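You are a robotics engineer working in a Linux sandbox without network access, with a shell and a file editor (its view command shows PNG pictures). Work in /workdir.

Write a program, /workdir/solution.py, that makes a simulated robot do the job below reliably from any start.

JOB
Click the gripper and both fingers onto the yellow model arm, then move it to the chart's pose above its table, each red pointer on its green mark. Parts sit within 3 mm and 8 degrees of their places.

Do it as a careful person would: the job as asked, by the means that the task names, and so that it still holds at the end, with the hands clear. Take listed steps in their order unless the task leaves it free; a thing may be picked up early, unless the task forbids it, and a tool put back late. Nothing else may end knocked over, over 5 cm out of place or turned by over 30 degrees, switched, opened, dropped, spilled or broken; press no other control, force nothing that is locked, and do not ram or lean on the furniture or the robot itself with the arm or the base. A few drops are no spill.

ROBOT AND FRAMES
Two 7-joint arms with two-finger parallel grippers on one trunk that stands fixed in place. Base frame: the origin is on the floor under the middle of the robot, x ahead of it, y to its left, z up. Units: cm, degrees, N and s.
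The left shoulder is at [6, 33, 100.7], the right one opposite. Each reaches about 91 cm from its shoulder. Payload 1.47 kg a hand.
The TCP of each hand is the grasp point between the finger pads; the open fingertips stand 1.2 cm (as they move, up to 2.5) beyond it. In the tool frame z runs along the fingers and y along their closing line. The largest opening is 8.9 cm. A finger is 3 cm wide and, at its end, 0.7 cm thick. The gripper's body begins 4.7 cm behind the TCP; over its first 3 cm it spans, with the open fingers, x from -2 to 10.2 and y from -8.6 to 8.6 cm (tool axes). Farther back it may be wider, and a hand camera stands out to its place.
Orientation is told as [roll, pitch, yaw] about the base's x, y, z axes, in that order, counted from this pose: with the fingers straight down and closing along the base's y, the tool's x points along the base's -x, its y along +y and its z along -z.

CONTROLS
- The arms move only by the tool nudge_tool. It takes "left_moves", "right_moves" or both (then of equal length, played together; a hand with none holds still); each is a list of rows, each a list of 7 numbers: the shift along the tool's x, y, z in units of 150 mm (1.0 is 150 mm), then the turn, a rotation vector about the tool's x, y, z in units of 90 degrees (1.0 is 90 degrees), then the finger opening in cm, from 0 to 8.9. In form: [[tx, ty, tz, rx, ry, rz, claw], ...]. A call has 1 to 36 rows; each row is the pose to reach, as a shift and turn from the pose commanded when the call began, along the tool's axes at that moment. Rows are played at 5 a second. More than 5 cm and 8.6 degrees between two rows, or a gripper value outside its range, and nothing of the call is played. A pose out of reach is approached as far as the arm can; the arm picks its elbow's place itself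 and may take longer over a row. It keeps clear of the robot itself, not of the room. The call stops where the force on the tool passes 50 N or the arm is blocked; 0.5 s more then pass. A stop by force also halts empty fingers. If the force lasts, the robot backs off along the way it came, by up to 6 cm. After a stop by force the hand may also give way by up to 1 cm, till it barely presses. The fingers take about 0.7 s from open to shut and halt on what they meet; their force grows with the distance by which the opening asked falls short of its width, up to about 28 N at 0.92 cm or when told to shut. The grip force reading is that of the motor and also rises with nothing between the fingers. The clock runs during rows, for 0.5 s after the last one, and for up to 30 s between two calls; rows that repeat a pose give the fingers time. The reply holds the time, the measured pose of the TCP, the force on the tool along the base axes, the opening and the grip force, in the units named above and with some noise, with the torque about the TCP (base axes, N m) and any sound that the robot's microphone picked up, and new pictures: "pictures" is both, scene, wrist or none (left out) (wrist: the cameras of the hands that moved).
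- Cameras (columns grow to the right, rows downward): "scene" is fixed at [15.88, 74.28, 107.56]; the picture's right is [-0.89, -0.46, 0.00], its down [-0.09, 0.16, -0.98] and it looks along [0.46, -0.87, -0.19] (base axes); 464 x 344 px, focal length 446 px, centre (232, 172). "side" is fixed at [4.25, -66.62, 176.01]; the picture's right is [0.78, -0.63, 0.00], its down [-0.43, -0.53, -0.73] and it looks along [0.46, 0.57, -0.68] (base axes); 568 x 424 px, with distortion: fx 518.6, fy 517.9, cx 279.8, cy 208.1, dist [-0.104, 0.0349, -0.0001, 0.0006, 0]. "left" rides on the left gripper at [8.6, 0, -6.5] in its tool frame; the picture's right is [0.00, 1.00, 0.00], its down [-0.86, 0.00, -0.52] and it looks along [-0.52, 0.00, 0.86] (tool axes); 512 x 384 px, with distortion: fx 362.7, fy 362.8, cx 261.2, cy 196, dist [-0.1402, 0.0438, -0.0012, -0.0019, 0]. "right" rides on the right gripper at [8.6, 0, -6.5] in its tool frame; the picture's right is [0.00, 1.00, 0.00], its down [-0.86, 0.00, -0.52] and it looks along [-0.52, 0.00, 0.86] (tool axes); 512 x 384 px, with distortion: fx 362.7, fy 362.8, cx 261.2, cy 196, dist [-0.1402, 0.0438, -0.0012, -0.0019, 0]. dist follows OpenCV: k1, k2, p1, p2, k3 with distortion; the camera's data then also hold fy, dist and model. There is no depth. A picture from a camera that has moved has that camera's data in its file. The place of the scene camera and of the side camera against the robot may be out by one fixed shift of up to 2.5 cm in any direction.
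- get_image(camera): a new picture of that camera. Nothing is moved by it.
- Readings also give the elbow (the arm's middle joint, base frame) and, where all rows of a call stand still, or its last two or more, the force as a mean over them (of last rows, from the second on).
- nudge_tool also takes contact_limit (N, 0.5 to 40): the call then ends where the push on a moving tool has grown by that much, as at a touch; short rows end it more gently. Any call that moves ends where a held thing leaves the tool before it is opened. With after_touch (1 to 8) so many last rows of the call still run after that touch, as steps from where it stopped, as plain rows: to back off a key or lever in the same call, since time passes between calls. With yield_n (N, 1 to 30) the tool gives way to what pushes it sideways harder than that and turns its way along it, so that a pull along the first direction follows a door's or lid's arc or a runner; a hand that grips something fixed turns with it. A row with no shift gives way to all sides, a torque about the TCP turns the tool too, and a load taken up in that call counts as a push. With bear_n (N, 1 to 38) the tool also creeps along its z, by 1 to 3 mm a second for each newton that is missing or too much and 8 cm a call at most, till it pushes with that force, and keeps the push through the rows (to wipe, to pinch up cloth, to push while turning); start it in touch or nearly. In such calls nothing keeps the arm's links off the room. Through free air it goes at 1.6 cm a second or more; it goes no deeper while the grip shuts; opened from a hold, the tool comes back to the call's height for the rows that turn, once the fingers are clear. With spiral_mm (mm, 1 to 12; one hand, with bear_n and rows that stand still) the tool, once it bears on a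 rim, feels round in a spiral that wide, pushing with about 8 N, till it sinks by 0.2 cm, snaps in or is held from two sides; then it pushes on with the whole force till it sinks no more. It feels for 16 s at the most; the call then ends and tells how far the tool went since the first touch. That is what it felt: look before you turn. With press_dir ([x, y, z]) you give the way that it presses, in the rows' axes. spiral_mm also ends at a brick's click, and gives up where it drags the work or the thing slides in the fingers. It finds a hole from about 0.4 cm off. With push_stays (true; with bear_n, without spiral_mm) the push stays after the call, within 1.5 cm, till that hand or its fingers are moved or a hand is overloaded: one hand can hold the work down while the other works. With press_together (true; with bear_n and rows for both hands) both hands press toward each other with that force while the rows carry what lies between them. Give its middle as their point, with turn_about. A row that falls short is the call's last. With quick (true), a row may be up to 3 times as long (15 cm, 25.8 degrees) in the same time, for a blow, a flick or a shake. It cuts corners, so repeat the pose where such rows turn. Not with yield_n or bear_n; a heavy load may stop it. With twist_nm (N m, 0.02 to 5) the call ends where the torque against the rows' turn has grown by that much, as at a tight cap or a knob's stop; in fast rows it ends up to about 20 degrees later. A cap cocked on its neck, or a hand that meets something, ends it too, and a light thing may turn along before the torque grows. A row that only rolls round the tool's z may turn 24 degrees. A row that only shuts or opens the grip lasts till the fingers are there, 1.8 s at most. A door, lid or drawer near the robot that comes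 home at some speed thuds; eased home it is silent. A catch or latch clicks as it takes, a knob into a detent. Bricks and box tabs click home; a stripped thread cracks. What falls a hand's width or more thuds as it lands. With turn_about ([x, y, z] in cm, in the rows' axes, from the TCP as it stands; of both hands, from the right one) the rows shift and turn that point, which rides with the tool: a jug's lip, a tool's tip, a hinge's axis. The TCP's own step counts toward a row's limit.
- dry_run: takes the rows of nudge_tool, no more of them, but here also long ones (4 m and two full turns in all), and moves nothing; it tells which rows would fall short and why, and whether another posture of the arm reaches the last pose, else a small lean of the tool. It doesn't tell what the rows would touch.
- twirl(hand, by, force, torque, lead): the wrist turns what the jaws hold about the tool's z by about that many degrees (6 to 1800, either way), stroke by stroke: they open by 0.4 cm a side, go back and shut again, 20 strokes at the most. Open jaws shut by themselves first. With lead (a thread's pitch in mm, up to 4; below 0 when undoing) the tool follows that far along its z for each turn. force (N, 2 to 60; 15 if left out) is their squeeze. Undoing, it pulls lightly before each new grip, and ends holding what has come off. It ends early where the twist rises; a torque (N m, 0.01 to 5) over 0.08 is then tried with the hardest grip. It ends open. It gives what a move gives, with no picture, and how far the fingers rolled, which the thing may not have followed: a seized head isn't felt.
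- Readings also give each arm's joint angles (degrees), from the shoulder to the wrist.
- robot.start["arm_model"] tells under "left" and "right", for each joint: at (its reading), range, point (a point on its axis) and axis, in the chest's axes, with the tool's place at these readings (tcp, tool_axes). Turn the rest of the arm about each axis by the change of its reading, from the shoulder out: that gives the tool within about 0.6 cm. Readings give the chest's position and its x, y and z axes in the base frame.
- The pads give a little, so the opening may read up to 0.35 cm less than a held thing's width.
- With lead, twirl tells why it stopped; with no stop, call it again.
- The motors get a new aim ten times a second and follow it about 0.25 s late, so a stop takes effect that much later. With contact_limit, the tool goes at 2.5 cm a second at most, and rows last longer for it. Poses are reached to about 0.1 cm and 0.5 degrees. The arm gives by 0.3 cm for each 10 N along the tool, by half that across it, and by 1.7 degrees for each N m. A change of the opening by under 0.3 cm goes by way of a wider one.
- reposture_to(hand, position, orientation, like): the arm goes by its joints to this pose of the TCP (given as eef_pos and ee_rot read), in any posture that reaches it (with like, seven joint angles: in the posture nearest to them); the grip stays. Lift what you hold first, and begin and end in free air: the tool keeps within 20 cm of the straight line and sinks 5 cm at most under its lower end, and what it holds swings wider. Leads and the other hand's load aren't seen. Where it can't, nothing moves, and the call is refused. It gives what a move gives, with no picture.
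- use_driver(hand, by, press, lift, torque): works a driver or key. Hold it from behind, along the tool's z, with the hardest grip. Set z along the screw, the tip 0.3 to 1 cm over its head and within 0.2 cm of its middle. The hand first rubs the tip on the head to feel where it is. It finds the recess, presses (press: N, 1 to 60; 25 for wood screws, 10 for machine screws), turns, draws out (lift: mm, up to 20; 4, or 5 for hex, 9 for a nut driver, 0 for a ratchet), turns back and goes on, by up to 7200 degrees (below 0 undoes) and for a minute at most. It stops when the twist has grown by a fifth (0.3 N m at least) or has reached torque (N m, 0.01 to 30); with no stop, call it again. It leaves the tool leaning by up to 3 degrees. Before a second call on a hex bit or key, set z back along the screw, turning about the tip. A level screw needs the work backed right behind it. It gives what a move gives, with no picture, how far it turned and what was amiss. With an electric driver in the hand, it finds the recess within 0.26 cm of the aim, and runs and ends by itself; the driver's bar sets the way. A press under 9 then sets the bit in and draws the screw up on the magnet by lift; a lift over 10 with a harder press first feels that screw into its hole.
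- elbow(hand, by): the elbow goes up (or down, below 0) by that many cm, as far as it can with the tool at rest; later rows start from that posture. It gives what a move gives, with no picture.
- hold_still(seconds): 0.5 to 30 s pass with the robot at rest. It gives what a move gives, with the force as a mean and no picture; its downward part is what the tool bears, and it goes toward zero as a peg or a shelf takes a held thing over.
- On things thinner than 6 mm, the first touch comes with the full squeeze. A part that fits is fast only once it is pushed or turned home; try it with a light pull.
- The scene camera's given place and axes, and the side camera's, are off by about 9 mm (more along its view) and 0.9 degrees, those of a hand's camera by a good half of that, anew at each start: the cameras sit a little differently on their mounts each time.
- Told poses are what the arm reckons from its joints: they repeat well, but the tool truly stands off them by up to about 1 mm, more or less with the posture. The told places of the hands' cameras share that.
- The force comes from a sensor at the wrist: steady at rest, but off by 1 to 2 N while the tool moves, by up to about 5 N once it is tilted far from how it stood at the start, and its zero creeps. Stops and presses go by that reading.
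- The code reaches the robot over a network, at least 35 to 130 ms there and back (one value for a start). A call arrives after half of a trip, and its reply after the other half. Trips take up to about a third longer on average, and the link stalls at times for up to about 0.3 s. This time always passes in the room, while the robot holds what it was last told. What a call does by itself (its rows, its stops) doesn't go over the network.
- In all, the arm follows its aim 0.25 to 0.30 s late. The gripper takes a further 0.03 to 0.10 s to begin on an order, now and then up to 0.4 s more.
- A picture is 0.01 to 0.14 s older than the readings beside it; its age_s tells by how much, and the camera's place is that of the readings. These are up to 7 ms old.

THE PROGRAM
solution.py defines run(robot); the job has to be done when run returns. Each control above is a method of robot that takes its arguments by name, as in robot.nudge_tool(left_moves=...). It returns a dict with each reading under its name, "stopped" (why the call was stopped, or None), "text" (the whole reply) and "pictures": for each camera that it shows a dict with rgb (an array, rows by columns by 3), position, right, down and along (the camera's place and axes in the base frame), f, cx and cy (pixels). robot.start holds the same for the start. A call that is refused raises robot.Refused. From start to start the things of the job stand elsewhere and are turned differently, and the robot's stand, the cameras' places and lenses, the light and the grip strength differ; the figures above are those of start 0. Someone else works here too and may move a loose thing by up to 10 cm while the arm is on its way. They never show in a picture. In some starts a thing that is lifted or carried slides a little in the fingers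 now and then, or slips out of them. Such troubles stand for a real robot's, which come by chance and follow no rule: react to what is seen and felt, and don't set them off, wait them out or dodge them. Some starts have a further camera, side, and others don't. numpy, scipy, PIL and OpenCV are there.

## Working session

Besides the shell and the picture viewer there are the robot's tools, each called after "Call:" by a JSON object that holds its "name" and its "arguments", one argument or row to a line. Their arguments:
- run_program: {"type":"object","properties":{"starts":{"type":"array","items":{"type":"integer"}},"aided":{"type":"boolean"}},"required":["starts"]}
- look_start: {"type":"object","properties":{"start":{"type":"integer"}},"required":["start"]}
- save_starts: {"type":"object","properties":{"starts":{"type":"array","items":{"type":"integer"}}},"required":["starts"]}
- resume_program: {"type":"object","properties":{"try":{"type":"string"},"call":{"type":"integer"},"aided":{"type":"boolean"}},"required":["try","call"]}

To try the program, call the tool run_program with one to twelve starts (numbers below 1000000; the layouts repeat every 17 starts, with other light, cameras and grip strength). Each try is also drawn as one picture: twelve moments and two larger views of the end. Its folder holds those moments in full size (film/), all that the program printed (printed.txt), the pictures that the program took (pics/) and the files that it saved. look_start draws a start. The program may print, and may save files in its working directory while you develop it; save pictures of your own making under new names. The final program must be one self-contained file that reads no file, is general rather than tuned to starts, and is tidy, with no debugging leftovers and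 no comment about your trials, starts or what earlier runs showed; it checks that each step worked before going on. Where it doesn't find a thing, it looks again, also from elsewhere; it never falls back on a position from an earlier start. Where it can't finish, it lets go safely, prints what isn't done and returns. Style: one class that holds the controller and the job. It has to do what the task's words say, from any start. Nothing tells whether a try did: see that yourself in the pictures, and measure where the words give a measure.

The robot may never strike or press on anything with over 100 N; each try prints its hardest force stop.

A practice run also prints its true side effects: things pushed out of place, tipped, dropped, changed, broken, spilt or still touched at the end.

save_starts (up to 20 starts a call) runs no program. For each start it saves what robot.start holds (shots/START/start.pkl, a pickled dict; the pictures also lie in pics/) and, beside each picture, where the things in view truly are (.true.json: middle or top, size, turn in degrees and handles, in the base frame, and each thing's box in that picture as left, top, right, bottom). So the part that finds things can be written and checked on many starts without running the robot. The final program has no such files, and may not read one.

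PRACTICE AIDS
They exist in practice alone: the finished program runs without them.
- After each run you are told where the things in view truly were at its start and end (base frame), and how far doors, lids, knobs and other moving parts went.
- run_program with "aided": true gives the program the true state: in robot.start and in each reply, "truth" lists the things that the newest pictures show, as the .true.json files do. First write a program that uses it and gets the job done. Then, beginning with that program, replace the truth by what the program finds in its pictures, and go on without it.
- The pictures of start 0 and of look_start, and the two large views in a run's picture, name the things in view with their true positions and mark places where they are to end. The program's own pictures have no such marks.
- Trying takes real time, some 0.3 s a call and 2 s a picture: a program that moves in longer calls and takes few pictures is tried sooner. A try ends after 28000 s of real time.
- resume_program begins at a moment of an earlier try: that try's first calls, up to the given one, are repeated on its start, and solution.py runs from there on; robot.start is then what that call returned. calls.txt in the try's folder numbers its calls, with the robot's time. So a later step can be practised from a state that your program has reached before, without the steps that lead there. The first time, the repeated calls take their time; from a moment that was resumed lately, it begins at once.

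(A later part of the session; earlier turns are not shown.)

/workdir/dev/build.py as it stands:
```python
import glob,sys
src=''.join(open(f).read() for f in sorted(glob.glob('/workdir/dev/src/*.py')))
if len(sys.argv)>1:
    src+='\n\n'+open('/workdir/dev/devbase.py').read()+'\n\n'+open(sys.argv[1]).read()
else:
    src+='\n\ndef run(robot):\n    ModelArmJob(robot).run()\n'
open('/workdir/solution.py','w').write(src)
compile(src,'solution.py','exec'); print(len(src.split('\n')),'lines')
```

Call:
{"name": "run_program", "arguments": {
  "starts": [50,51,52,53,54,55,56,57,58,59,60,61]
}}

```text
start 50: the program ran to its end; ended at 446 s after 291 calls; force stops 0; side effects: none; picture: runs/026_start50/film.png
truly, at the start (base frame, cm): model gripper middle [47.8, -20.4, 75.2], turned 22.0 degrees; model finger middle [58.6, 0.2, 76.9], turned -96.0 degrees; model finger middle [57.9, 24.2, 74.6], turned -61.0 degrees; model arm flange middle [60.5, 9.7, 98.5], turned to 0.0 degrees (shut -30.0, open 150.0); model forearm middle [59.1, 15.6, 92.2], turned to 120.0 degrees (shut 0.0, open 120.0); model arm wrist middle [60.5, 9.7, 96.2], turned to -60.0 degrees (shut -90.0, open 120.0); model arm boom middle [58.1, 13.9, 86.3], turned to -60.0 degrees (shut -60.0, open 60.0); parts block middle [49.8, 24.2, 74.9], turned -82.0 degrees; model arm turret middle [61.8, 10.4, 81.9], turned to 30.0 degrees (shut -120.0, open 120.0); red hose plug middle [41.4, 45.3, 74.7], turned -7.0 degrees; black hose plug middle [52.2, 46.3, 74.7], turned -7.0 degrees
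truly, at the end (base frame, cm): model gripper middle [51.6, -4.9, 89.2], turned 151.0 degrees; model finger middle [52.7, -5.6, 86.9], turned -30.0 degrees; model finger middle [50.4, -4.3, 86.9], turned -119.0 degrees; red hose plug middle [41.4, 45.3, 74.7], turned -7.0 degrees
truly, parts that move: model arm flange turns from -30 (shut) to 150 (open) degrees: 0 at the start, -0.3 to 90.4 on the way, 90 at the end; model forearm turns from 0 (shut) to 120 (open) degrees: 120 at the start, 59.9 to 120 on the way, 59.9 at the end; model arm wrist turns from -90 (shut) to 120 (open) degrees: -60 at the start, -60.9 to 89.9 on the way, 89.9 at the end; model arm boom turns from -60 (shut) to 60 (open) degrees: -60 at the start, -60 to 30.1 on the way, 30.1 at the end; model arm turret turns from -120 (shut) to 120 (open) degrees: 30 at the start, -29.8 to 30 on the way, -29.8 at the end
Done: parts mounted, all pointers on their marks.

start 51: the program ran to its end; ended at 286 s after 185 calls; force stops 0; side effects: none; picture: runs/026_start51/film.png
truly, at the start (base frame, cm): model gripper middle [45.7, -7.4, 75.2], turned -105.0 degrees; model finger middle [75.9, 25.9, 75.9], turned -60.0 degrees; model finger middle [48.7, 8.4, 75.9], turned 123.0 degrees; model forearm middle [64.1, 10.6, 92.2], turned to 120.0 degrees (shut 0.0, open 120.0); model arm flange middle [65.5, 4.7, 98.5], turned to 0.0 degrees (shut -30.0, open 150.0); model arm wrist middle [65.5, 4.7, 96.2], turned to -60.0 degrees (shut -90.0, open 120.0); model arm boom middle [63.1, 8.9, 86.3], turned to -60.0 degrees (shut -60.0, open 60.0); parts block middle [57.7, 20.0, 74.9], turned -90.0 degrees; model arm turret middle [66.8, 5.4, 81.9], turned to 30.0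 degrees (shut -120.0, open 120.0); red hose plug middle [46.4, 40.3, 74.7], turned -7.0 degrees; black hose plug middle [57.2, 41.3, 74.7], turned -7.0 degrees; yellow hose plug middle [53.6, 47.8, 74.7], turned -7.0 degrees
truly, at the end (base frame, cm): model gripper middle [56.6, -9.9, 89.2], turned -30.0 degrees; model finger middle [55.5, -9.3, 86.8], turned 149.0 degrees; model finger middle [57.7, -10.6, 86.8], turned -120.0 degrees
truly, parts that move: model forearm turns from 0 (shut) to 120 (open) degrees: 120 at the start, 60.4 to 120 on the way, 60.4 at the end; model arm flange turns from -30 (shut) to 150 (open) degrees: 0 at the start, 0 to 90 on the way, 90 at the end; model arm wrist turns from -90 (shut) to 120 (open) degrees: -60 at the start, -60.2 to 89.4 on the way, 89.4 at the end; model arm boom turns from -60 (shut) to 60 (open) degrees: -60 at the start, -60 to 29.9 on the way, 29.9 at the end; model arm turret turns from -120 (shut) to 120 (open) degrees: 30 at the start, -29.8 to 30 on the way, -29.8 at the end
Done: parts mounted, all pointers on their marks.

start 52: the program ran to its end; ended at 279 s after 175 calls; force stops 0; side effects: none; picture: runs/026_start52/film.png
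truly, at the start (base frame, cm): model gripper middle [29.0, -4.3, 75.2], turned -146.0 degrees; model finger middle [25.6, 8.9, 75.9], turned -30.0 degrees; model finger middle [37.4, 8.9, 76.9], turned 103.0 degrees; model arm flange middle [45.5, 19.7, 98.5], turned to 0.0 degrees (shut -30.0, open 150.0); model forearm middle [44.1, 25.6, 92.2], turned to 120.0 degrees (shut 0.0, open 120.0); model arm wrist middle [45.5, 19.7, 96.2], turned to -60.0 degrees (shut -90.0, open 120.0); model arm boom middle [43.1, 23.9, 86.3], turned to -60.0 degrees (shut -60.0, open 60.0); model arm turret middle [46.8, 20.4, 81.9], turned to 30.0 degrees (shut -120.0, open 120.0); parts block middle [37.7, 35.0, 74.9], turned -90.0 degrees; model arm chart middle [70.1, -4.8, 87.3], turned -99.0 degrees; black hose plug middle [37.2, 56.3, 74.7], turned -7.0 degrees; red hose plug middle [26.4, 55.3, 74.7], turned -7.0 degrees
truly, at the end (base frame, cm): model gripper middle [36.7, 5.2, 89.2], turned -30.0 degrees; model finger middle [35.6, 5.9, 86.8], turned -30.0 degrees; model finger middle [37.8, 4.6, 86.8], turned 150.0 degrees; red hose plug middle [26.4, 55.3, 74.7], turned -7.0 degrees; black hose plug middle [37.2, 56.3, 74.7], turned -7.0 degrees; yellow hose plug middle [33.6, 62.8, 74.7], turned -7.0 degrees; blue hose plug middle [30.0, 66.8, 74.7], turned -7.0 degrees; parts block middle [37.7, 35.0, 74.9], turned -90.0 degrees; green hose plug middle [40.8, 65.8, 74.7], turned -7.0 degrees
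truly, parts that move: model arm flange turns from -30 (shut) to 150 (open) degrees: 0 at the start, 0 to 90 on the way, 90 at the end; model forearm turns from 0 (shut) to 120 (open) degrees: 120 at the start, 61 to 120 on the way, 61 at the end; model arm wrist turns from -90 (shut) to 120 (open) degrees: -60 at the start, -60.1 to 90.5 on the way, 90.5 at the end; model arm boom turns from -60 (shut) to 60 (open) degrees: -60 at the start, -60 to 29.5 on the way, 29.5 at the end; model arm turret turns from -120 (shut) to 120 (open) degrees: 30 at the start, -29.8 to 30 on the way, -29.8 at the end
Done: parts mounted, all pointers on their marks.

start 53: the program ran to its end; ended at 241 s after 158 calls; force stops 0; side effects: none; picture: runs/026_start53/film.png
truly, at the start (base frame, cm): model gripper middle [47.1, -7.7, 75.2], turned -74.0 degrees; model finger middle [58.5, -5.4, 76.9], turned -58.0 degrees; model finger middle [48.9, -13.1, 75.9], turned -95.0 degrees; model forearm middle [64.1, 0.6, 92.2], turned to 120.0 degrees (shut 0.0, open 120.0); model arm flange middle [65.5, -5.3, 98.5], turned to 0.0 degrees (shut -30.0, open 150.0); model arm wrist middle [65.5, -5.3, 96.2], turned to -60.0 degrees (shut -90.0, open 120.0); model arm boom middle [63.1, -1.1, 86.3], turned to -60.0 degrees (shut -60.0, open 60.0); parts block middle [57.7, 10.0, 74.9], turned -90.0 degrees; model arm turret middle [66.8, -4.6, 81.9], turned to 30.0 degrees (shut -120.0, open 120.0); red hose plug middle [46.4, 30.3, 74.7], turned -7.0 degrees
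truly, at the end (base frame, cm): model gripper middle [56.7, -19.9, 89.3], turned -30.0 degrees; model finger middle [57.8, -20.6, 87.0], turned 60.0 degrees; model finger middle [55.5, -19.3, 87.0], turned 60.0 degrees
truly, parts that move: model forearm turns from 0 (shut) to 120 (open) degrees: 120 at the start, 60 to 120 on the way, 60 at the end; model arm flange turns from -30 (shut) to 150 (open) degrees: 0 at the start, 0 to 90.3 on the way, 90 at the end; model arm wrist turns from -90 (shut) to 120 (open) degrees: -60 at the start, -60 to 89.8 on the way, 89.8 at the end; model arm boom turns from -60 (shut) to 60 (open) degrees: -60 at the start, -60 to 29.6 on the way, 29.6 at the end; model arm turret turns from -120 (shut) to 120 (open) degrees: 30 at the start, -29.5 to 30.1 on the way, -29.5 at the end
Done: parts mounted, all pointers on their marks.

start 54: the program ran to its end; ended at 255 s after 167 calls; force stops 0; side effects: none; picture: runs/026_start54/film.png
truly, at the start (base frame, cm): model gripper middle [50.4, -16.1, 75.2], turned 95.0 degrees; model finger middle [39.9, -0.9, 75.9], turned 6.0 degrees; model finger middle [54.1, 12.9, 76.9], turned 150.0 degrees; model arm flange middle [55.5, 19.7, 98.5], turned to 0.0 degrees (shut -30.0, open 150.0); model arm wrist middle [55.5, 19.7, 96.2], turned to -60.0 degrees (shut -90.0, open 120.0); model forearm middle [54.1, 25.6, 92.2], turned to 120.0 degrees (shut 0.0, open 120.0); model arm boom middle [53.1, 23.9, 86.3], turned to -60.0 degrees (shut -60.0, open 60.0); model arm turret middle [56.8, 20.4, 81.9], turned to 30.0 degrees (shut -120.0, open 120.0); parts block middle [47.7, 35.0, 74.9], turned -90.0 degrees; model arm chart middle [77.5, -7.8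, 87.3], turned -76.0 degrees
truly, at the end (base frame, cm): model gripper middle [46.6, 5.1, 89.1], turned 150.0 degrees; model finger middle [45.4, 5.7, 86.8], turned -120.0 degrees; model finger middle [47.7, 4.4, 86.8], turned 60.0 degrees; red hose plug middle [36.4, 55.3, 74.7], turned -7.0 degrees; blue hose plug middle [40.0, 66.8, 74.7], turned -7.0 degrees
truly, parts that move: model arm flange turns from -30 (shut) to 150 (open) degrees: 0 at the start, -0.1 to 90 on the way, 90 at the end; model arm wrist turns from -90 (shut) to 120 (open) degrees: -60 at the start, -60.6 to 89.1 on the way, 89.1 at the end; model forearm turns from 0 (shut) to 120 (open) degrees: 120 at the start, 60.6 to 120 on the way, 60.6 at the end; model arm boom turns from -60 (shut) to 60 (open) degrees: -60 at the start, -60 to 30 on the way, 30 at the end; model arm turret turns from -120 (shut) to 120 (open) degrees: 30 at the start, -29.9 to 30 on the way, -29.9 at the end
Done: parts mounted, all pointers on their marks.

start 55: the program ran to its end; ended at 241 s after 156 calls; force stops 0; side effects: none; picture: runs/026_start55/film.png
truly, at the start (base frame, cm): model gripper middle [51.7, -20.6, 75.2], turned 115.0 degrees; model finger middle [39.9, 4.7, 76.9], turned -179.0 degrees; model finger middle [49.9, 20.1, 75.9], turned 55.0 degrees; model arm flange middle [45.5, 9.7, 98.5], turned to 0.0 degrees (shut -30.0, open 150.0); model arm wrist middle [45.5, 9.7, 96.2], turned to -60.0 degrees (shut -90.0, open 120.0); model forearm middle [44.1, 15.6, 92.2], turned to 120.0 degrees (shut 0.0, open 120.0); model arm boom middle [43.1, 13.9, 86.3], turned to -60.0 degrees (shut -60.0, open 60.0); model arm turret middle [46.8, 10.4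, 81.9], turned to 30.0 degrees (shut -120.0, open 120.0); parts block middle [37.7, 25.0, 74.9], turned -90.0 degrees; black hose plug middle [37.2, 46.3, 74.7], turned -7.0 degrees; red hose plug middle [26.4, 45.3, 74.7], turned -7.0 degrees; model arm chart middle [69.8, -17.1, 87.3], turned -87.0 degrees
truly, at the end (base frame, cm): model gripper middle [36.6, -4.9, 89.0], turned 150.0 degrees; model finger middle [37.7, -5.5, 86.7], turned 61.0 degrees; model finger middle [35.4, -4.3, 86.7], turned -29.0 degrees; red hose plug middle [26.4, 45.3, 74.7], turned -7.0 degrees; blue hose plug middle [30.0, 56.8, 74.7], turned -7.0 degrees; yellow hose plug middle [33.6, 52.8, 74.7], turned -7.0 degrees; black hose plug middle [37.2, 46.3, 74.7], turned -7.0 degrees; green hose plug middle [40.8, 55.8, 74.7], turned -7.0 degrees
truly, parts that move: model arm flange turns from -30 (shut) to 150 (open) degrees: 0 at the start, -0.1 to 90 on the way, 90 at the end; model arm wrist turns from -90 (shut) to 120 (open) degrees: -60 at the start, -60.5 to 89 on the way, 89 at the end; model forearm turns from 0 (shut) to 120 (open) degrees: 120 at the start, 61 to 120 on the way, 61 at the end; model arm boom turns from -60 (shut) to 60 (open) degrees: -60 at the start, -60 to 29.9 on the way, 29.9 at the end; model arm turret turns from -120 (shut) to 120 (open) degrees: 30 at the start, -29.9 to 30 on the way, -29.9 at the end
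Done: parts mounted, all pointers on their marks.

start 56: the program ran to its end; ended at 240 s after 147 calls; force stops 0; side effects: none; picture: runs/026_start56/film.png
truly, at the start (base frame, cm): model gripper middle [42.8, -3.5, 75.2], turned -10.0 degrees; model finger middle [43.5, 2.6, 75.9], turned 106.0 degrees; model finger middle [45.3, 17.6, 75.9], turned 139.0 degrees; model arm flange middle [60.5, -0.3, 98.5], turned to 0.0 degrees (shut -30.0, open 150.0); model arm wrist middle [60.5, -0.3, 96.2], turned to -60.0 degrees (shut -90.0, open 120.0); model forearm middle [59.1, 5.6, 92.2], turned to 120.0 degrees (shut 0.0, open 120.0); model arm boom middle [58.1, 3.9, 86.3], turned to -60.0 degrees (shut -60.0, open 60.0); red hose plug middle [41.4, 35.3, 74.7], turned -7.0 degrees; parts block middle [52.7, 15.0, 74.9], turned -90.0 degrees; model arm turret middle [61.8, 0.4, 81.9], turned to 30.0 degrees (shut -120.0, open 120.0); black hose plug middle [52.2, 36.3, 74.7], turned -7.0 degrees; yellow hose plug middle [48.6, 42.8, 74.7], turned -7.0 degrees; blue hose plug middle [45.0, 46.8, 74.7], turned -7.0 degrees; green hose plug middle [55.8, 45.8, 74.7], turned -7.0 degrees
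truly, at the end (base frame, cm): model gripper middle [51.7, -14.9, 89.2], turned -30.0 degrees; model finger middle [52.8, -15.5, 86.9], turned 149.0 degrees; model finger middle [50.5, -14.2, 86.9], turned -30.0 degrees; blue hose plug middle [45.0, 46.8, 74.7], turned -7.0 degrees
truly, parts that move: model arm flange turns from -30 (shut) to 150 (open) degrees: 0 at the start, -0.1 to 90 on the way, 90 at the end; model arm wrist turns from -90 (shut) to 120 (open) degrees: -60 at the start, -60.7 to 90 on the way, 90 at the end; model forearm turns from 0 (shut) to 120 (open) degrees: 120 at the start, 60.4 to 120 on the way, 60.4 at the end; model arm boom turns from -60 (shut) to 60 (open) degrees: -60 at the start, -60 to 29.7 on the way, 29.7 at the end; model arm turret turns from -120 (shut) to 120 (open) degrees: 30 at the start, -29.7 to 30 on the way, -29.6 at the end
Done: parts mounted, all pointers on their marks.

start 57: the program ran to its end; ended at 220 s after 141 calls; force stops 0; side effects: none; picture: runs/026_start57/film.png
truly, at the start (base frame, cm): model gripper middle [35.5, 2.7, 75.2], turned -94.0 degrees; model finger middle [38.0, 9.2, 75.9], turned -27.0 degrees; model finger middle [56.0, -2.5, 76.9], turned 153.0 degrees; model forearm middle [54.1, 10.6, 92.2], turned to 120.0 degrees (shut 0.0, open 120.0); model arm flange middle [55.5, 4.7, 98.5], turned to 0.0 degrees (shut -30.0, open 150.0); model arm wrist middle [55.5, 4.7, 96.2], turned to -60.0 degrees (shut -90.0, open 120.0); model arm boom middle [53.1, 8.9, 86.3], turned to -60.0 degrees (shut -60.0, open 60.0); parts block middle [47.7, 20.0, 74.9], turned -90.0 degrees; model arm turret middle [56.8, 5.4, 81.9], turned to 30.0 degrees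 (shut -120.0, open 120.0); red hose plug middle [36.4, 40.3, 74.7], turned -7.0 degrees; black hose plug middle [47.2, 41.3, 74.7], turned -7.0 degrees; yellow hose plug middle [43.6, 47.8, 74.7], turned -7.0 degrees; blue hose plug middle [40.0, 51.8, 74.7], turned -7.0 degrees; green hose plug middle [50.8, 50.8, 74.7], turned -7.0 degrees
truly, at the end (base frame, cm): model gripper middle [46.6, -9.9, 89.2], turned -30.0 degrees; model finger middle [45.5, -9.3, 86.8], turned -120.0 degrees; model finger middle [47.7, -10.6, 86.8], turned 150.0 degrees; blue hose plug middle [40.0, 51.8, 74.7], turned -7.0 degrees; red hose plug middle [36.4, 40.3, 74.7], turned -7.0 degrees; yellow hose plug middle [43.6, 47.8, 74.7], turned -7.0 degrees
truly, parts that move: model forearm turns from 0 (shut) to 120 (open) degrees: 120 at the start, 60.4 to 120 on the way, 60.4 at the end; model arm flange turns from -30 (shut) to 150 (open) degrees: 0 at the start, 0 to 90.6 on the way, 90 at the end; model arm wrist turns from -90 (shut) to 120 (open) degrees: -60 at the start, -60.1 to 89.5 on the way, 89.5 at the end; model arm boom turns from -60 (shut) to 60 (open) degrees: -60 at the start, -60 to 29.9 on the way, 29.9 at the end; model arm turret turns from -120 (shut) to 120 (open) degrees: 30 at the start, -29.8 to 30.2 on the way, -29.8 at the end
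Done: parts mounted, all pointers on their marks.

start 58: the program ran to its end; ended at 311 s after 194 calls; force stops 0; side effects: none; picture: runs/026_start58/film.png
truly, at the start (base frame, cm): model gripper middle [36.4, -31.2, 75.2], turned 81.0 degrees; model finger middle [40.3, 4.9, 75.9], turned -71.0 degrees; model finger middle [37.9, -21.4, 75.9], turned -179.0 degrees; model arm flange middle [55.5, -5.3, 98.5], turned to 0.0 degrees (shut -30.0, open 150.0); model arm wrist middle [55.5, -5.3, 96.2], turned to -60.0 degrees (shut -90.0, open 120.0); model forearm middle [54.1, 0.6, 92.2], turned to 120.0 degrees (shut 0.0, open 120.0); model arm boom middle [53.1, -1.1, 86.3], turned to -60.0 degrees (shut -60.0, open 60.0); model arm turret middle [56.8, -4.6, 81.9], turned to 30.0 degrees (shut -120.0, open 120.0); parts block middle [47.7, 10.0, 74.9], turned -90.0 degrees
truly, at the end (base frame, cm): model gripper middle [46.7, -19.8, 89.3], turned 150.0 degrees; model finger middle [47.8, -20.4, 86.9], turned -30.0 degrees; model finger middle [45.6, -19.1, 86.9], turned 150.0 degrees; model arm wrist middle [46.6, -19.8, 93.3], turned to 91.0 degrees (shut -90.0, open 120.0)
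truly, parts that move: model arm flange turns from -30 (shut) to 150 (open) degrees: 0 at the start, -0.1 to 90.2 on the way, 90 at the end; model arm wrist turns from -90 (shut) to 120 (open) degrees: -60 at the start, -60.1 to 91 on the way, 91 at the end; model forearm turns from 0 (shut) to 120 (open) degrees: 120 at the start, 60.3 to 120 on the way, 60.3 at the end; model arm boom turns from -60 (shut) to 60 (open) degrees: -60 at the start, -60 to 29.6 on the way, 29.6 at the end; model arm turret turns from -120 (shut) to 120 (open) degrees: 30 at the start, -29.7 to 30 on the way, -29.7 at the end
Done: parts mounted, all pointers on their marks.

start 59: the program ran to its end; ended at 254 s after 164 calls; force stops 0; side effects: none; picture: runs/026_start59/film.png
truly, at the start (base frame, cm): model gripper middle [48.1, -24.6, 75.2], turned 82.0 degrees; model finger middle [56.1, 3.4, 76.9], turned 36.0 degrees; model finger middle [60.2, 7.4, 76.9], turned 8.0 degrees; model arm flange middle [65.5, 9.7, 98.5], turned to 0.0 degrees (shut -30.0, open 150.0); model forearm middle [64.1, 15.6, 92.2], turned to 120.0 degrees (shut 0.0, open 120.0); model arm wrist middle [65.5, 9.7, 96.2], turned to -60.0 degrees (shut -90.0, open 120.0); model arm boom middle [63.1, 13.9, 86.3], turned to -60.0 degrees (shut -60.0, open 60.0); model arm turret middle [66.8, 10.4, 81.9], turned to 30.0 degrees (shut -120.0, open 120.0); parts block middle [57.7, 25.0, 74.9], turned -90.0 degrees; red hose plug middle [46.4, 45.3, 74.7], turned -7.0 degrees; black hose plug middle [57.2, 46.3, 74.7], turned -7.0 degrees
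truly, at the end (base frame, cm): model gripper middle [56.5, -4.9, 89.1], turned 150.0 degrees; model finger middle [57.7, -5.5, 86.7], turned -121.0 degrees; model finger middle [55.4, -4.2, 86.7], turned -30.0 degrees
truly, parts that move: model arm flange turns from -30 (shut) to 150 (open) degrees: 0 at the start, 0 to 90.3 on the way, 90 at the end; model forearm turns from 0 (shut) to 120 (open) degrees: 120 at the start, 60.9 to 120 on the way, 60.9 at the end; model arm wrist turns from -90 (shut) to 120 (open) degrees: -60 at the start, -60.1 to 89.2 on the way, 89.2 at the end; model arm boom turns from -60 (shut) to 60 (open) degrees: -60 at the start, -60 to 29.9 on the way, 29.9 at the end; model arm turret turns from -120 (shut) to 120 (open) degrees: 30 at the start, -30 to 30 on the way, -30 at the end
Done: parts mounted, all pointers on their marks.

start 60: the program ran to its end; ended at 280 s after 172 calls; force stops 0; side effects: none; picture: runs/026_start60/film.png
truly, at the start (base frame, cm): model gripper middle [52.9, -41.4, 75.2], turned 10.0 degrees; model finger middle [47.5, 0.2, 75.9], turned -32.0 degrees; model finger middle [42.7, -18.1, 75.9], turned 21.0 degrees; model forearm middle [64.1, 0.6, 92.2], turned to 120.0 degrees (shut 0.0, open 120.0); model arm boom middle [63.1, -1.1, 86.3], turned to -60.0 degrees (shut -60.0, open 60.0); model arm flange middle [65.5, -5.3, 98.5], turned to 0.0 degrees (shut -30.0, open 150.0); model arm wrist middle [65.5, -5.3, 96.2], turned to -60.0 degrees (shut -90.0, open 120.0); parts block middle [57.7, 10.0, 74.9], turned -90.0 degrees; model arm turret middle [66.8, -4.6, 81.9], turned to 30.0 degrees (shut -120.0, open 120.0); red hose plug middle [46.4, 30.3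, 74.7], turned -7.0 degrees; black hose plug middle [57.2, 31.3, 74.7], turned -7.0 degrees; yellow hose plug middle [53.6, 37.8, 74.7], turned -7.0 degrees; blue hose plug middle [50.0, 41.8, 74.7], turned -7.0 degrees; green hose plug middle [60.8, 40.8, 74.7], turned -7.0 degrees
truly, at the end (base frame, cm): model gripper middle [56.6, -19.9, 89.2], turned 150.0 degrees; model finger middle [57.7, -20.5, 86.9], turned -30.0 degrees; model finger middle [55.5, -19.2, 86.9], turned -121.0 degrees
truly, parts that move: model forearm turns from 0 (shut) to 120 (open) degrees: 120 at the start, 60.6 to 120 on the way, 60.6 at the end; model arm boom turns from -60 (shut) to 60 (open) degrees: -60 at the start, -60 to 29.7 on the way, 29.7 at the end; model arm flange turns from -30 (shut) to 150 (open) degrees: 0 at the start, 0 to 90.6 on the way, 90 at the end; model arm wrist turns from -90 (shut) to 120 (open) degrees: -60 at the start, -60.2 to 89.3 on the way, 89.3 at the end; model arm turret turns from -120 (shut) to 120 (open) degrees: 30 at the start, -29.9 to 30.1 on the way, -29.9 at the end
Done: parts mounted, all pointers on their marks.

start 61: the program ran to its end; ended at 366 s after 251 calls; force stops 0; side effects: none; picture: runs/026_start61/film.png
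truly, at the start (base frame, cm): model gripper middle [67.0, -12.9, 75.2], turned -5.0 degrees; model finger middle [63.4, 18.4, 75.9], turned 60.0 degrees; model finger middle [52.3, 5.7, 76.9], turned 146.0 degrees; model arm flange middle [60.5, 9.7, 98.5], turned to 0.0 degrees (shut -30.0, open 150.0); model arm wrist middle [60.5, 9.7, 96.2], turned to -60.0 degrees (shut -90.0, open 120.0); model forearm middle [59.1, 15.6, 92.2], turned to 120.0 degrees (shut 0.0, open 120.0); model arm boom middle [58.1, 13.9, 86.3], turned to -60.0 degrees (shut -60.0, open 60.0); model arm turret middle [61.8, 10.4, 81.9], turned to 30.0 degrees (shut -120.0, open 120.0); parts block middle [52.7, 25.0, 74.9], turned -90.0 degrees; red hose plug middle [41.4, 45.3, 74.7], turned -7.0 degrees; black hose plug middle [52.2, 46.3, 74.7], turned -7.0 degrees
truly, at the end (base frame, cm): model gripper middle [60.6, 9.7, 100.2], turned -59.0 degrees; model finger middle [61.2, 8.5, 102.5], turned 121.0 degrees; model finger middle [55.7, 13.4, 75.6], turned 179.0 degrees; red hose plug middle [41.4, 45.3, 74.7], turned -7.0 degrees
truly, parts that move: model arm flange turns from -30 (shut) to 150 (open) degrees: 0 at the start, 0 to 0.1 on the way, 0.1 at the end; model arm wrist turns from -90 (shut) to 120 (open) degrees: -60 at the start, -60.1 to -59.7 on the way, -59.7 at the end; model forearm turns from 0 (shut) to 120 (open) degrees: 120 at the start, 120 to 120 on the way, 120 at the end; model arm boom turns from -60 (shut) to 60 (open) degrees: -60 at the start, -60 to -60 on the way, -60 at the end; model arm turret turns from -120 (shut) to 120 (open) degrees: 30 at the start, 30 to 30 on the way, 30 at the end
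Stopped: the finger cannot be gripped where it is
Not done: the finger is not mounted; the model arm is not confirmed in the chart's pose
```

View /workdir/runs/026_start61/film.png

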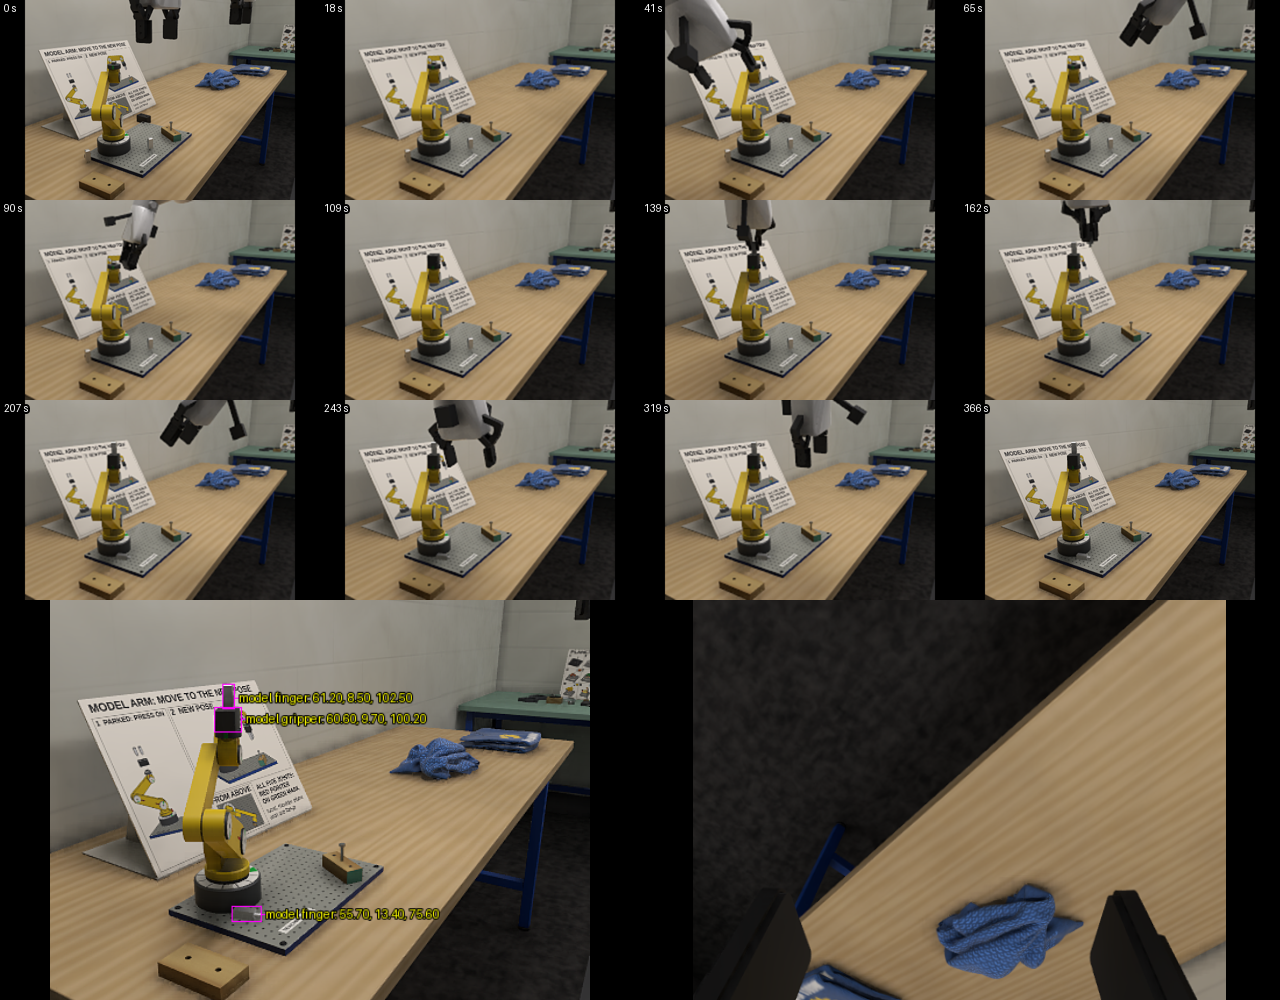

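```bash
cd /workdir/runs/026_start61; ls; ls pics | wc -l; cut -c 1-200 calls.txt | sed -n 60,260p
```

```text
calls.txt
film
film.png
pics
printed.txt
solution.py
110
60 82.7 s nudge_tool
61 82.7 s get_image
62 84.7 s nudge_tool
63 86.3 s nudge_tool
64 88.5 s nudge_tool
65 90.5 s reposture_to
66 92.3 s reposture_to
67 93.4 s reposture_to
68 94.1 s nudge_tool
69 94.2 s get_image
70 96.0 s nudge_tool
71 99.6 s nudge_tool
72 101.1 s nudge_tool
73 102.5 s nudge_tool
74 103.3 s nudge_tool
75 103.3 s get_image
76 106.3 s reposture_to
77 108.6 s reposture_to
78 110.2 s reposture_to
79 111.8 s reposture_to
80 113.5 s reposture_to
81 115.1 s reposture_to
82 116.9 s nudge_tool
83 117.6 s nudge_tool
84 117.7 s get_image
85 120.7 s nudge_tool
86 121.4 s nudge_tool
87 121.5 s get_image
88 123.3 s nudge_tool
89 124.9 s nudge_tool
90 127.0 s nudge_tool
91 128.3 s reposture_to
92 129.8 s reposture_to
93 131.3 s reposture_to
94 132.2 s reposture_to
95 133.0 s nudge_tool
96 133.1 s get_image
97 135.0 s nudge_tool
98 138.5 s nudge_tool
99 140.3 s nudge_tool
100 141.7 s nudge_tool
101 142.4 s nudge_tool
102 142.5 s get_image
103 146.0 s reposture_to
104 147.9 s reposture_to
105 148.9 s reposture_to
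106 149.7 s nudge_tool
107 149.7 s get_image
108 152.9 s nudge_tool
109 153.7 s nudge_tool
110 153.7 s get_image
111 155.5 s nudge_tool
112 157.1 s nudge_tool
113 159.2 s nudge_tool
114 160.8 s reposture_to
115 162.0 s reposture_to
116 163.4 s reposture_to
117 165.1 s nudge_tool
118 165.9 s nudge_tool
119 168.0 s reposture_to
120 169.7 s reposture_to
121 170.9 s reposture_to
122 172.5 s nudge_tool
123 173.2 s nudge_tool
124 173.3 s get_image
125 174.4 s reposture_to
126 176.1 s reposture_to
127 176.9 s nudge_tool
128 176.9 s get_image
129 178.4 s reposture_to
130 180.3 s reposture_to
131 182.2 s reposture_to
132 183.2 s reposture_to
133 183.9 s nudge_tool
134 184.0 s get_image
135 186.5 s reposture_to
136 188.2 s reposture_to
137 189.0 s nudge_tool
138 189.0 s get_image
139 190.8 s reposture_to
140 191.6 s nudge_tool
141 191.6 s get_image
142 206.8 s reposture_to
143 207.5 s nudge_tool
144 207.6 s get_image
145 209.4 s reposture_to
146 210.2 s nudge_tool
147 210.2 s get_image
148 214.9 s reposture_to
149 217.0 s reposture_to
150 218.3 s nudge_tool
151 219.1 s nudge_tool
152 219.1 s get_image
153 220.4 s reposture_to
154 221.1 s nudge_tool
155 221.2 s get_image
156 223.1 s reposture_to
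157 225.1 s reposture_to
158 225.8 s nudge_tool
159 225.9 s get_image
160 228.0 s reposture_to
161 230.0 s reposture_to
162 230.8 s nudge_tool
163 230.8 s get_image
164 232.5 s reposture_to
165 233.3 s nudge_tool
166 233.3 s get_image
167 235.9 s reposture_to
168 237.7 s reposture_to
169 239.6 s reposture_to
170 240.4 s nudge_tool
171 240.4 s get_image
172 242.0 s reposture_to
173 243.5 s reposture_to
174 244.9 s reposture_to
175 246.4 s reposture_to
176 247.9 s reposture_to
177 249.3 s reposture_to
178 250.8 s reposture_to
179 252.3 s reposture_to
180 253.1 s nudge_tool
181 253.1 s get_image
182 254.4 s reposture_to
183 255.9 s reposture_to
184 257.5 s reposture_to
185 259.1 s reposture_to
186 260.7 s reposture_to
187 261.4 s nudge_tool
188 261.5 s get_image
189 263.2 s reposture_to
190 265.6 s reposture_to
191 267.2 s nudge_tool
192 267.2 s get_image
193 269.2 s reposture_to
194 269.9 s nudge_tool
195 270.0 s get_image
196 285.6 s reposture_to
197 286.4 s nudge_tool
198 286.4 s get_image
199 288.2 s reposture_to
200 289.0 s nudge_tool
201 289.0 s get_image
202 294.0 s reposture_to
203 295.5 s reposture_to
204 297.4 s reposture_to
205 298.9 s nudge_tool
206 299.0 s get_image
207 300.2 s reposture_to
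208 301.0 s nudge_tool
209 301.0 s get_image
210 302.9 s reposture_to
211 304.8 s reposture_to
212 305.5 s nudge_tool
213 305.6 s get_image
214 307.7 s reposture_to
215 309.7 s reposture_to
216 310.5 s nudge_tool
217 310.5 s get_image
218 312.2 s reposture_to
219 312.9 s nudge_tool
220 313.0 s get_image
221 314.9 s reposture_to
222 316.6 s reposture_to
223 319.1 s reposture_to
224 319.9 s nudge_tool
225 319.9 s get_image
226 322.3 s reposture_to
227 323.7 s reposture_to
228 325.2 s reposture_to
229 326.7 s reposture_to
230 328.2 s reposture_to
231 329.6 s reposture_to
232 331.1 s reposture_to
233 332.6 s reposture_to
234 333.3 s nudge_tool
235 333.4 s get_image
236 334.7 s reposture_to
237 336.2 s reposture_to
238 337.8 s reposture_to
239 339.3 s reposture_to
240 340.8 s reposture_to
241 341.6 s nudge_tool
242 341.6 s get_image
243 343.4 s reposture_to
244 345.1 s reposture_to
245 345.9 s nudge_tool
246 345.9 s get_image
247 347.9 s reposture_to
248 348.7 s nudge_tool
249 348.7 s get_image
250 364.2 s reposture_to
251 365.6 s reposture_to
```

```bash
cd /workdir/dev; cat harness.py; cat t15.py; cat t14.py; cat devbase.py; cat e9.py; cat e12.py
```

```text
from load import *
import time
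_j=open('/workdir/dev/src/z_job.py').read()
exec(compile(_j,'/workdir/dev/src/z_job.py','exec'))
KINDS={k.name:k for k in(GRIPPER,FINGER,STAND)}
class Fake:
    class Refused(Exception): pass
    def __init__(s,n): s.start=pickle.load(open(f'/workdir/shots/{n%17}/start.pkl','rb'))
def job(d,k=-1):
    D=loaddump(d); n=int(d.split('start')[-1]); j=ModelArmJob(Fake(n)); v=D.views[k]
    j.kit,j.mounts,j.bare,j.heights,j.table=D.kit,D.mounts,D.bare,D.heights,D.table
    j.joints,j.seated=v.joints.copy(),list(v.seated)
    j.loose=[SimpleNamespace(kind=KINDS[a],pose=p,merit=1) for a,p in v.loose]
    j.reply=dict(j.reply)
    for h in HANDS: put(j,h,v.q if h==v.hand else j.parking[h])
    return j,D
def put(j,h,q):
    T=tool_poses(j.chains[h],q)[0]
    j.reply[h+'_joint angles']=list(q); j.reply[h+'_eef_pos']=T[:3,3]; j.reply[h+'_ee_rot']=roll_pitch_yaw(T@FINGERS_DOWN); j.aim[h]=T
from t14 import *
R=[];t0=time.time()
for d,k,j,D,v,idx,T,K in cases('02[0-3]_*'):
    kind=j.held.kind; g0=j.held.grip
    j.measure_grip(v,0.2); sh=fit_edges([v],lambda x:drawn(kind,v.tool@shift(*x)@j.held.grip),(0.01,)*3,(),(1.5,))[1][0]
    s=j.measure_seat(v,idx)
    if s is None: print(d[-11:],k,'none'); continue
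    al=unit(np.cross(Z,v.tool[:3,1])); al*=np.sign(al@(v.pose[:3,3]-T[:3,3])); A=np.array([al,v.tool[:3,1],Z])
    pose=v.tool@j.held.grip; c=apply(pose,[0,0,1.1]) if kind is FINGER else middle(kind,pose)
    t=min([t for t in v.truth if t['name'].endswith(kind.name)],key=lambda t:np.linalg.norm(c-t['centre']))
    eg=A@(c-t['centre']); es=A@(s-T)[:3,3]
    if np.abs(eg).max()>1: continue
    R.append(np.r_[idx>0,es,eg,es-eg,sh])
    if np.abs(es-eg)[:2].max()>0.2: print(d[-11:],k,idx,es,eg)
R=np.array(R)
for f in(0,1):
    r=R[R[:,0]==f][:,1:]; print(len(r),'mean',r.mean(0),'\n   std ',r.std(0))
print(time.time()-t0)
from harness import *
PP={0:(66.4,5.2),1:(46.4,20.2),2:(66.4,-4.8),9:(66.4,-4.8),3:(56.4,20.2),4:(46.4,10.2),5:(61.4,0.2),6:(56.4,5.2),7:(56.4,-4.8),12:(56.4,-4.8),8:(66.4,10.2),10:(61.4,10.2),16:(61.4,10.2),11:(66.4,-9.8),13:(56.4,0.2),14:(56.4,0.2),15:(61.4,5.2)}
def truej(v):
    d={t['name'].split()[-1]:t['now'] for t in v.truth or [] if 'now' in t}
    return np.array([d.get(k,p) for k,p in zip(('turret','boom','forearm','wrist','flange'),PARKED)])
def cases(pat):
    for d in sorted(sum((glob.glob('/workdir/runs/'+p) for p in pat.split()),[])):
        if d.endswith('021_start19') or d.endswith('023_start4'): continue
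        j,D=job(d); K=shift(*PP[int(d.split('start')[-1])%17],75)
        for k,v in enumerate(D.views):
            if not v.held or (k and D.views[k-1].held): continue
            j.seated=list(v.seated); j.loose=[]; j.joints=v.joints.copy()
            j.held=SimpleNamespace(kind=KINDS[v.held[0]],grip=v.held[1],taken=v.held[1],hand=v.hand)
            c=apply(v.tool@v.held[1],[0,0,0])
            idx=0 if v.held[0]=='gripper' else min((1,2),key=lambda i:np.linalg.norm(j.part_pose(i)[:2,3]-c[:2]))
            yield d,k,j,D,v,idx,link_frames(K,truej(v))[4]@PARTS[idx][1],K
if __name__=='__main__':
  R=[]
  for d,k,j,D,v,idx,T,K in cases('02[0-3]_*'):
    prior=j.part_pose(idx); s=j.measure_seat(v,idx)
    if s is None: print(d[-11:],k,'none'); continue
    al=unit(np.cross(Z,v.tool[:3,1])); al*=np.sign(al@(v.pose[:3,3]-T[:3,3])); A=np.array([al,v.tool[:3,1],Z])
    e0,e1=A@(prior-T)[:3,3],A@(s-T)[:3,3]; R.append(np.r_[e0,e1])
    if np.abs(e1[:2]).max()>0.17: print(d[-11:],k,idx,v.hand,'prior',e0,'fit',e1,'kit',(D.kit-K)[:3,3])
  R=np.array(R); print(len(R),R.mean(0),R.std(0))
import pickle, time, traceback
np.set_printoptions(precision=2,suppress=True,linewidth=200)
class Spy:
    def __init__(s,r): s.r=r; s.start=r.start; s.Refused=r.Refused; s.truth=r.start.get('truth'); s.n=0; s.wait=0; s.log=open('log.txt','w')
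    def say(s,*a): print(*a,file=s.log,flush=True)
    def __getattr__(s,name):
        def f(**k):
            t=time.time(); s.n+=1
            try: rep=getattr(s.r,name)(**k)
            except s.r.Refused as e: s.say('   [%d %s] REFUSED'%(s.n,name),str(e)[:150]); raise
            finally: s.wait+=time.time()-t
            if rep.get('truth'): s.truth=rep['truth']
            ex=[l[:130] for l in rep['text'].split('\n') if not l.startswith(('left_','right_','chest','t:','taken','left joints allow','right joints allow','stops so far')) and l]
            if ex: s.say('   [%d %s]'%(s.n,name),ex)
            return rep
        return f
_refine,_fit,_settle=refine,fit_edges,settle
LAST=[None]
def fit_edges(*a,**k):
    r=_fit(*a,**k); LAST[0]=r; return r
class Dev(ModelArmJob):
    def __init__(s,robot):
        s.all=[]; s.t0=time.time(); s.tag=''
        super().__init__(Spy(robot)); s.say=s.robot.say
    def picture(s,hand):
        v=super().picture(hand); v.truth=s.robot.truth; v.q=s.posture(hand); v.call=s.robot.n; v.tag=s.tag; v.joints=s.joints.copy(); v.seated=list(s.seated)
        v.held=s.held and (s.held.kind.name,s.held.grip.copy()); v.loose=[(t.kind.name,t.pose.copy()) for t in s.loose]; s.all.append(v); return v
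    def err(s,kind,pose):
        T=[t for t in s.robot.truth or [] if t['name'].endswith(kind.name)]
        if not T: return ''
        c=apply(pose,[0,0,1.1]) if kind is FINGER else middle(kind,pose)
        t=min(T,key=lambda t:np.linalg.norm(c-t['centre']))
        return 'err %s tilt %s/%.0f'%(c-t['centre'],t.get('tilt'),np.degrees(np.arccos(np.clip(pose[2,2],-1,1))))
    def tj(s):
        d={t['name'].split()[-1]:t['now'] for t in s.robot.truth or [] if 'now' in t}
        return [d.get(k) for k in('turret','boom','forearm','wrist','flange')]
    def dump(s,**more):
        vs=[]
        for v in s.all:
            d={k:x for k,x in vars(v).items() if k not in('log','covered')}; d['rgb']=d['rgb'].astype(np.uint8); vs.append(d)
        pickle.dump(dict(views=vs,kit=s.kit,mounts=s.mounts,lens=s.lens,bare=s.bare,heights=s.heights,table=s.table,**more),open('dump.pkl','wb'))
        print('real %.0f s, robot %.0f s; calls %d, pics %d'%(time.time()-s.t0,s.robot.wait,s.robot.n,len(s.all)))
def _wrap(name,after):
    f=getattr(ModelArmJob,name)
    def g(s,*a,**k):
        old=s.tag; n0=s.robot.n; t0=time.time(); w0=s.robot.wait; pre=s.held and s.held.grip.copy()
        if name not in('measure_grip','measure_seat','choose','route','reach','look'): s.tag=name
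        try: r=f(s,*a,**k)
        finally: s.tag=old
        m=after(s,r,pre,*a)
        if m is not None: s.say('%s [%d-%d v%d cpu %.0f]'%(name,n0,s.robot.n,len(s.all)-1,time.time()-t0-s.robot.wait+w0),m)
        return r
    setattr(Dev,name,g)
_wrap('survey',lambda s,r,p,*a:(s.kit[:3,3],len(r)))
_wrap('take_stock',lambda s,r,p,*a:' | '.join('%s %s z%.1f m%.2f %s'%(t.kind.name,t.pose[:2,3]-s.kit[:2,3],t.pose[2,2],t.merit,s.err(t.kind,t.pose)) for t in s.loose))
_wrap('read_goal',lambda s,r,p,*a:s.goal)
_wrap('inspect',lambda s,r,p,*a:(s.joints,s.tj(),green_marks(r,s.kit,s.joints,s.obstacles())))
_wrap('pick',lambda s,r,p,c:(r,c[0].hand,'total %.1f lean %.0f open %.1f'%(c[0].total,np.degrees(np.arccos(np.clip(-c[0].path[0][2,2],-1,1))),c[0].opening),LAST[0][1],s.held and s.held.width))
_wrap('measure_grip',lambda s,r,p,v,m:(difference(np.eye(4),s.held.grip@inv(p))[4:5],s.held.grip[:3,3]-p[:3,3],s.err(s.held.kind,v.tool@s.held.grip)))
_wrap('measure_seat',lambda s,r,p,v,i:(i,LAST[0]))
_wrap('seat',lambda s,r,p:s.seated)
_wrap('parts_seen',lambda s,r,p,v:(s.seated,r))
_wrap('turn_joints',lambda s,r,p,*a:(r,a[1],s.joints,s.tj()))
_wrap('check',lambda s,r,p:r)
_wrap('forget',lambda s,r,p,*t:[x.kind.name for x in t] if s.tag!='pick' else None)
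for _n in('put_down','recover','search_near','find_again','shift_part'): _wrap(_n,lambda s,r,p,*a:'')
_wrap('route',lambda s,r,p,h,g:'NO ROUTE '+repr((h,s.posture(h).tolist(),g.round(2).tolist(),s.posture(OTHER[h]).tolist(),s.width(h),s.joints.round(2).tolist())) if r is None else None)
_wrap('look',lambda s,r,p,*a:'NO VIEW' if not r else None)
def run(robot):
    j=Dev(robot)
    try: j.run()
    finally: j.dump()
class Drop(Dev):
    drops=0
    def travel(s,hand,posture,goal):
        if not hasattr(s,'rng'): s.rng=np.random.default_rng(int(abs(s.robot.start['left_eef_pos'][0]*1000+s.robot.start['right_eef_pos'][1]*77)))
        if s.held and s.held.hand==hand and s.tag=='seat' and s.drops<3 and s.rng.random()<0.55:
            c=s.route(hand,posture)
            if c is not None:
                P=straight(c); q=P[min(len(P)-1,int(s.rng.uniform(0.3,1.1)*len(P)))]
                if super().travel(hand,q,tool_poses(s.chains[hand],q)[0]):
                    s.drops+=1; s.say('TEST DROP',s.held.kind.name,s.tool(hand)[:3,3]-s.kit[:3,3])
                    s.set_claw(hand,s.held.opening); s.set_claw(hand,0.0)
                return False
        return super().travel(hand,posture,goal)
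def run(robot):
    j=Drop(robot)
    try: j.run()
    finally: j.dump()
```

```bash
cd /workdir/runs/026_start61; ls pics | grep png | tr '\n' ' '; cat /workdir/dev/sheet.py; cat /workdir/dev/crop.py
```

```text
000_left.png 000_right.png 000_scene.png 000_side.png 007_right.png 010_right.png 015_right.png 020_right.png 024_right.png 030_left.png 042_left.png 047_left.png 050_left.png 055_left.png 059_left.png 062_left.png 070_right.png 073_right.png 083_right.png 091_right.png 102_left.png 106_left.png 116_left.png 123_left.png 129_left.png 133_left.png 149_left.png 153_left.png 160_left.png 164_left.png 168_left.png 172_left.png 175_left.png 181_right.png 184_right.png 188_right.png 193_right.png 196_right.png 201_left.png 212_left.png 220_left.png 224_left.png 227_left.png 231_left.png 234_left.png 239_right.png 243_right.png 247_right.png 251_right.png 254_right.png 260_left.png 270_left.png 278_left.png 282_left.png 285_left.png import sys
from PIL import Image, ImageDraw
def sheet(files,out,cols=3,scale=1.0):
    ims=[Image.open(f).convert('RGB') for f in files]
    W,H=int(512*scale),int(384*scale)
    S=Image.new('RGB',(W*cols,H*((len(ims)+cols-1)//cols)))
    for k,(f,im) in enumerate(zip(files,ims)):
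        im=im.resize((W,H),Image.LANCZOS); ImageDraw.Draw(im).text((4,4),f.split('/')[-1],fill=(255,0,0))
        S.paste(im,((k%cols)*W,(k//cols)*H))
    S.save(out)
if __name__=='__main__':
    sheet(sys.argv[4:],sys.argv[1],int(sys.argv[2]),float(sys.argv[3]))
import sys
from PIL import Image
# crop.py out  file,x0,y0,x1,y1,scale[,rot] ...
ims=[]
for a in sys.argv[2:]:
    p=a.split(','); x0,y0,x1,y1=map(int,p[1:5]); s=float(p[5])
    im=Image.open(p[0]).convert('RGB').crop((x0,y0,x1,y1)); im=im.resize((int(im.width*s),int(im.height*s)),Image.BICUBIC)
    if len(p)>6: im=im.rotate(int(p[6]),expand=True)
    ims.append(im)
W=1500; x=y=h=0; pos=[]
for im in ims:
    if x+im.width>W and x>0: x=0;y+=h;h=0
    pos.append((x,y)); x+=im.width+4; h=max(h,im.height+4)
S=Image.new('RGB',(max(p[0]+i.width for p,i in zip(pos,ims)),y+h))
for p,im in zip(pos,ims): S.paste(im,p)
S.save(sys.argv[1])
```

```bash
cd /workdir/dev; cp /workdir/solution.py /workdir/tmp/clean_026.py; python3 build.py e9.py; cd /workdir/runs/026_start61/pics; python3 /workdir/dev/sheet.py /workdir/tmp/s.png 3 0.9 133_left.png 149_left.png 153_left.png 160_left.png 164_left.png 168_left.png
```

```text
1837 lines
```

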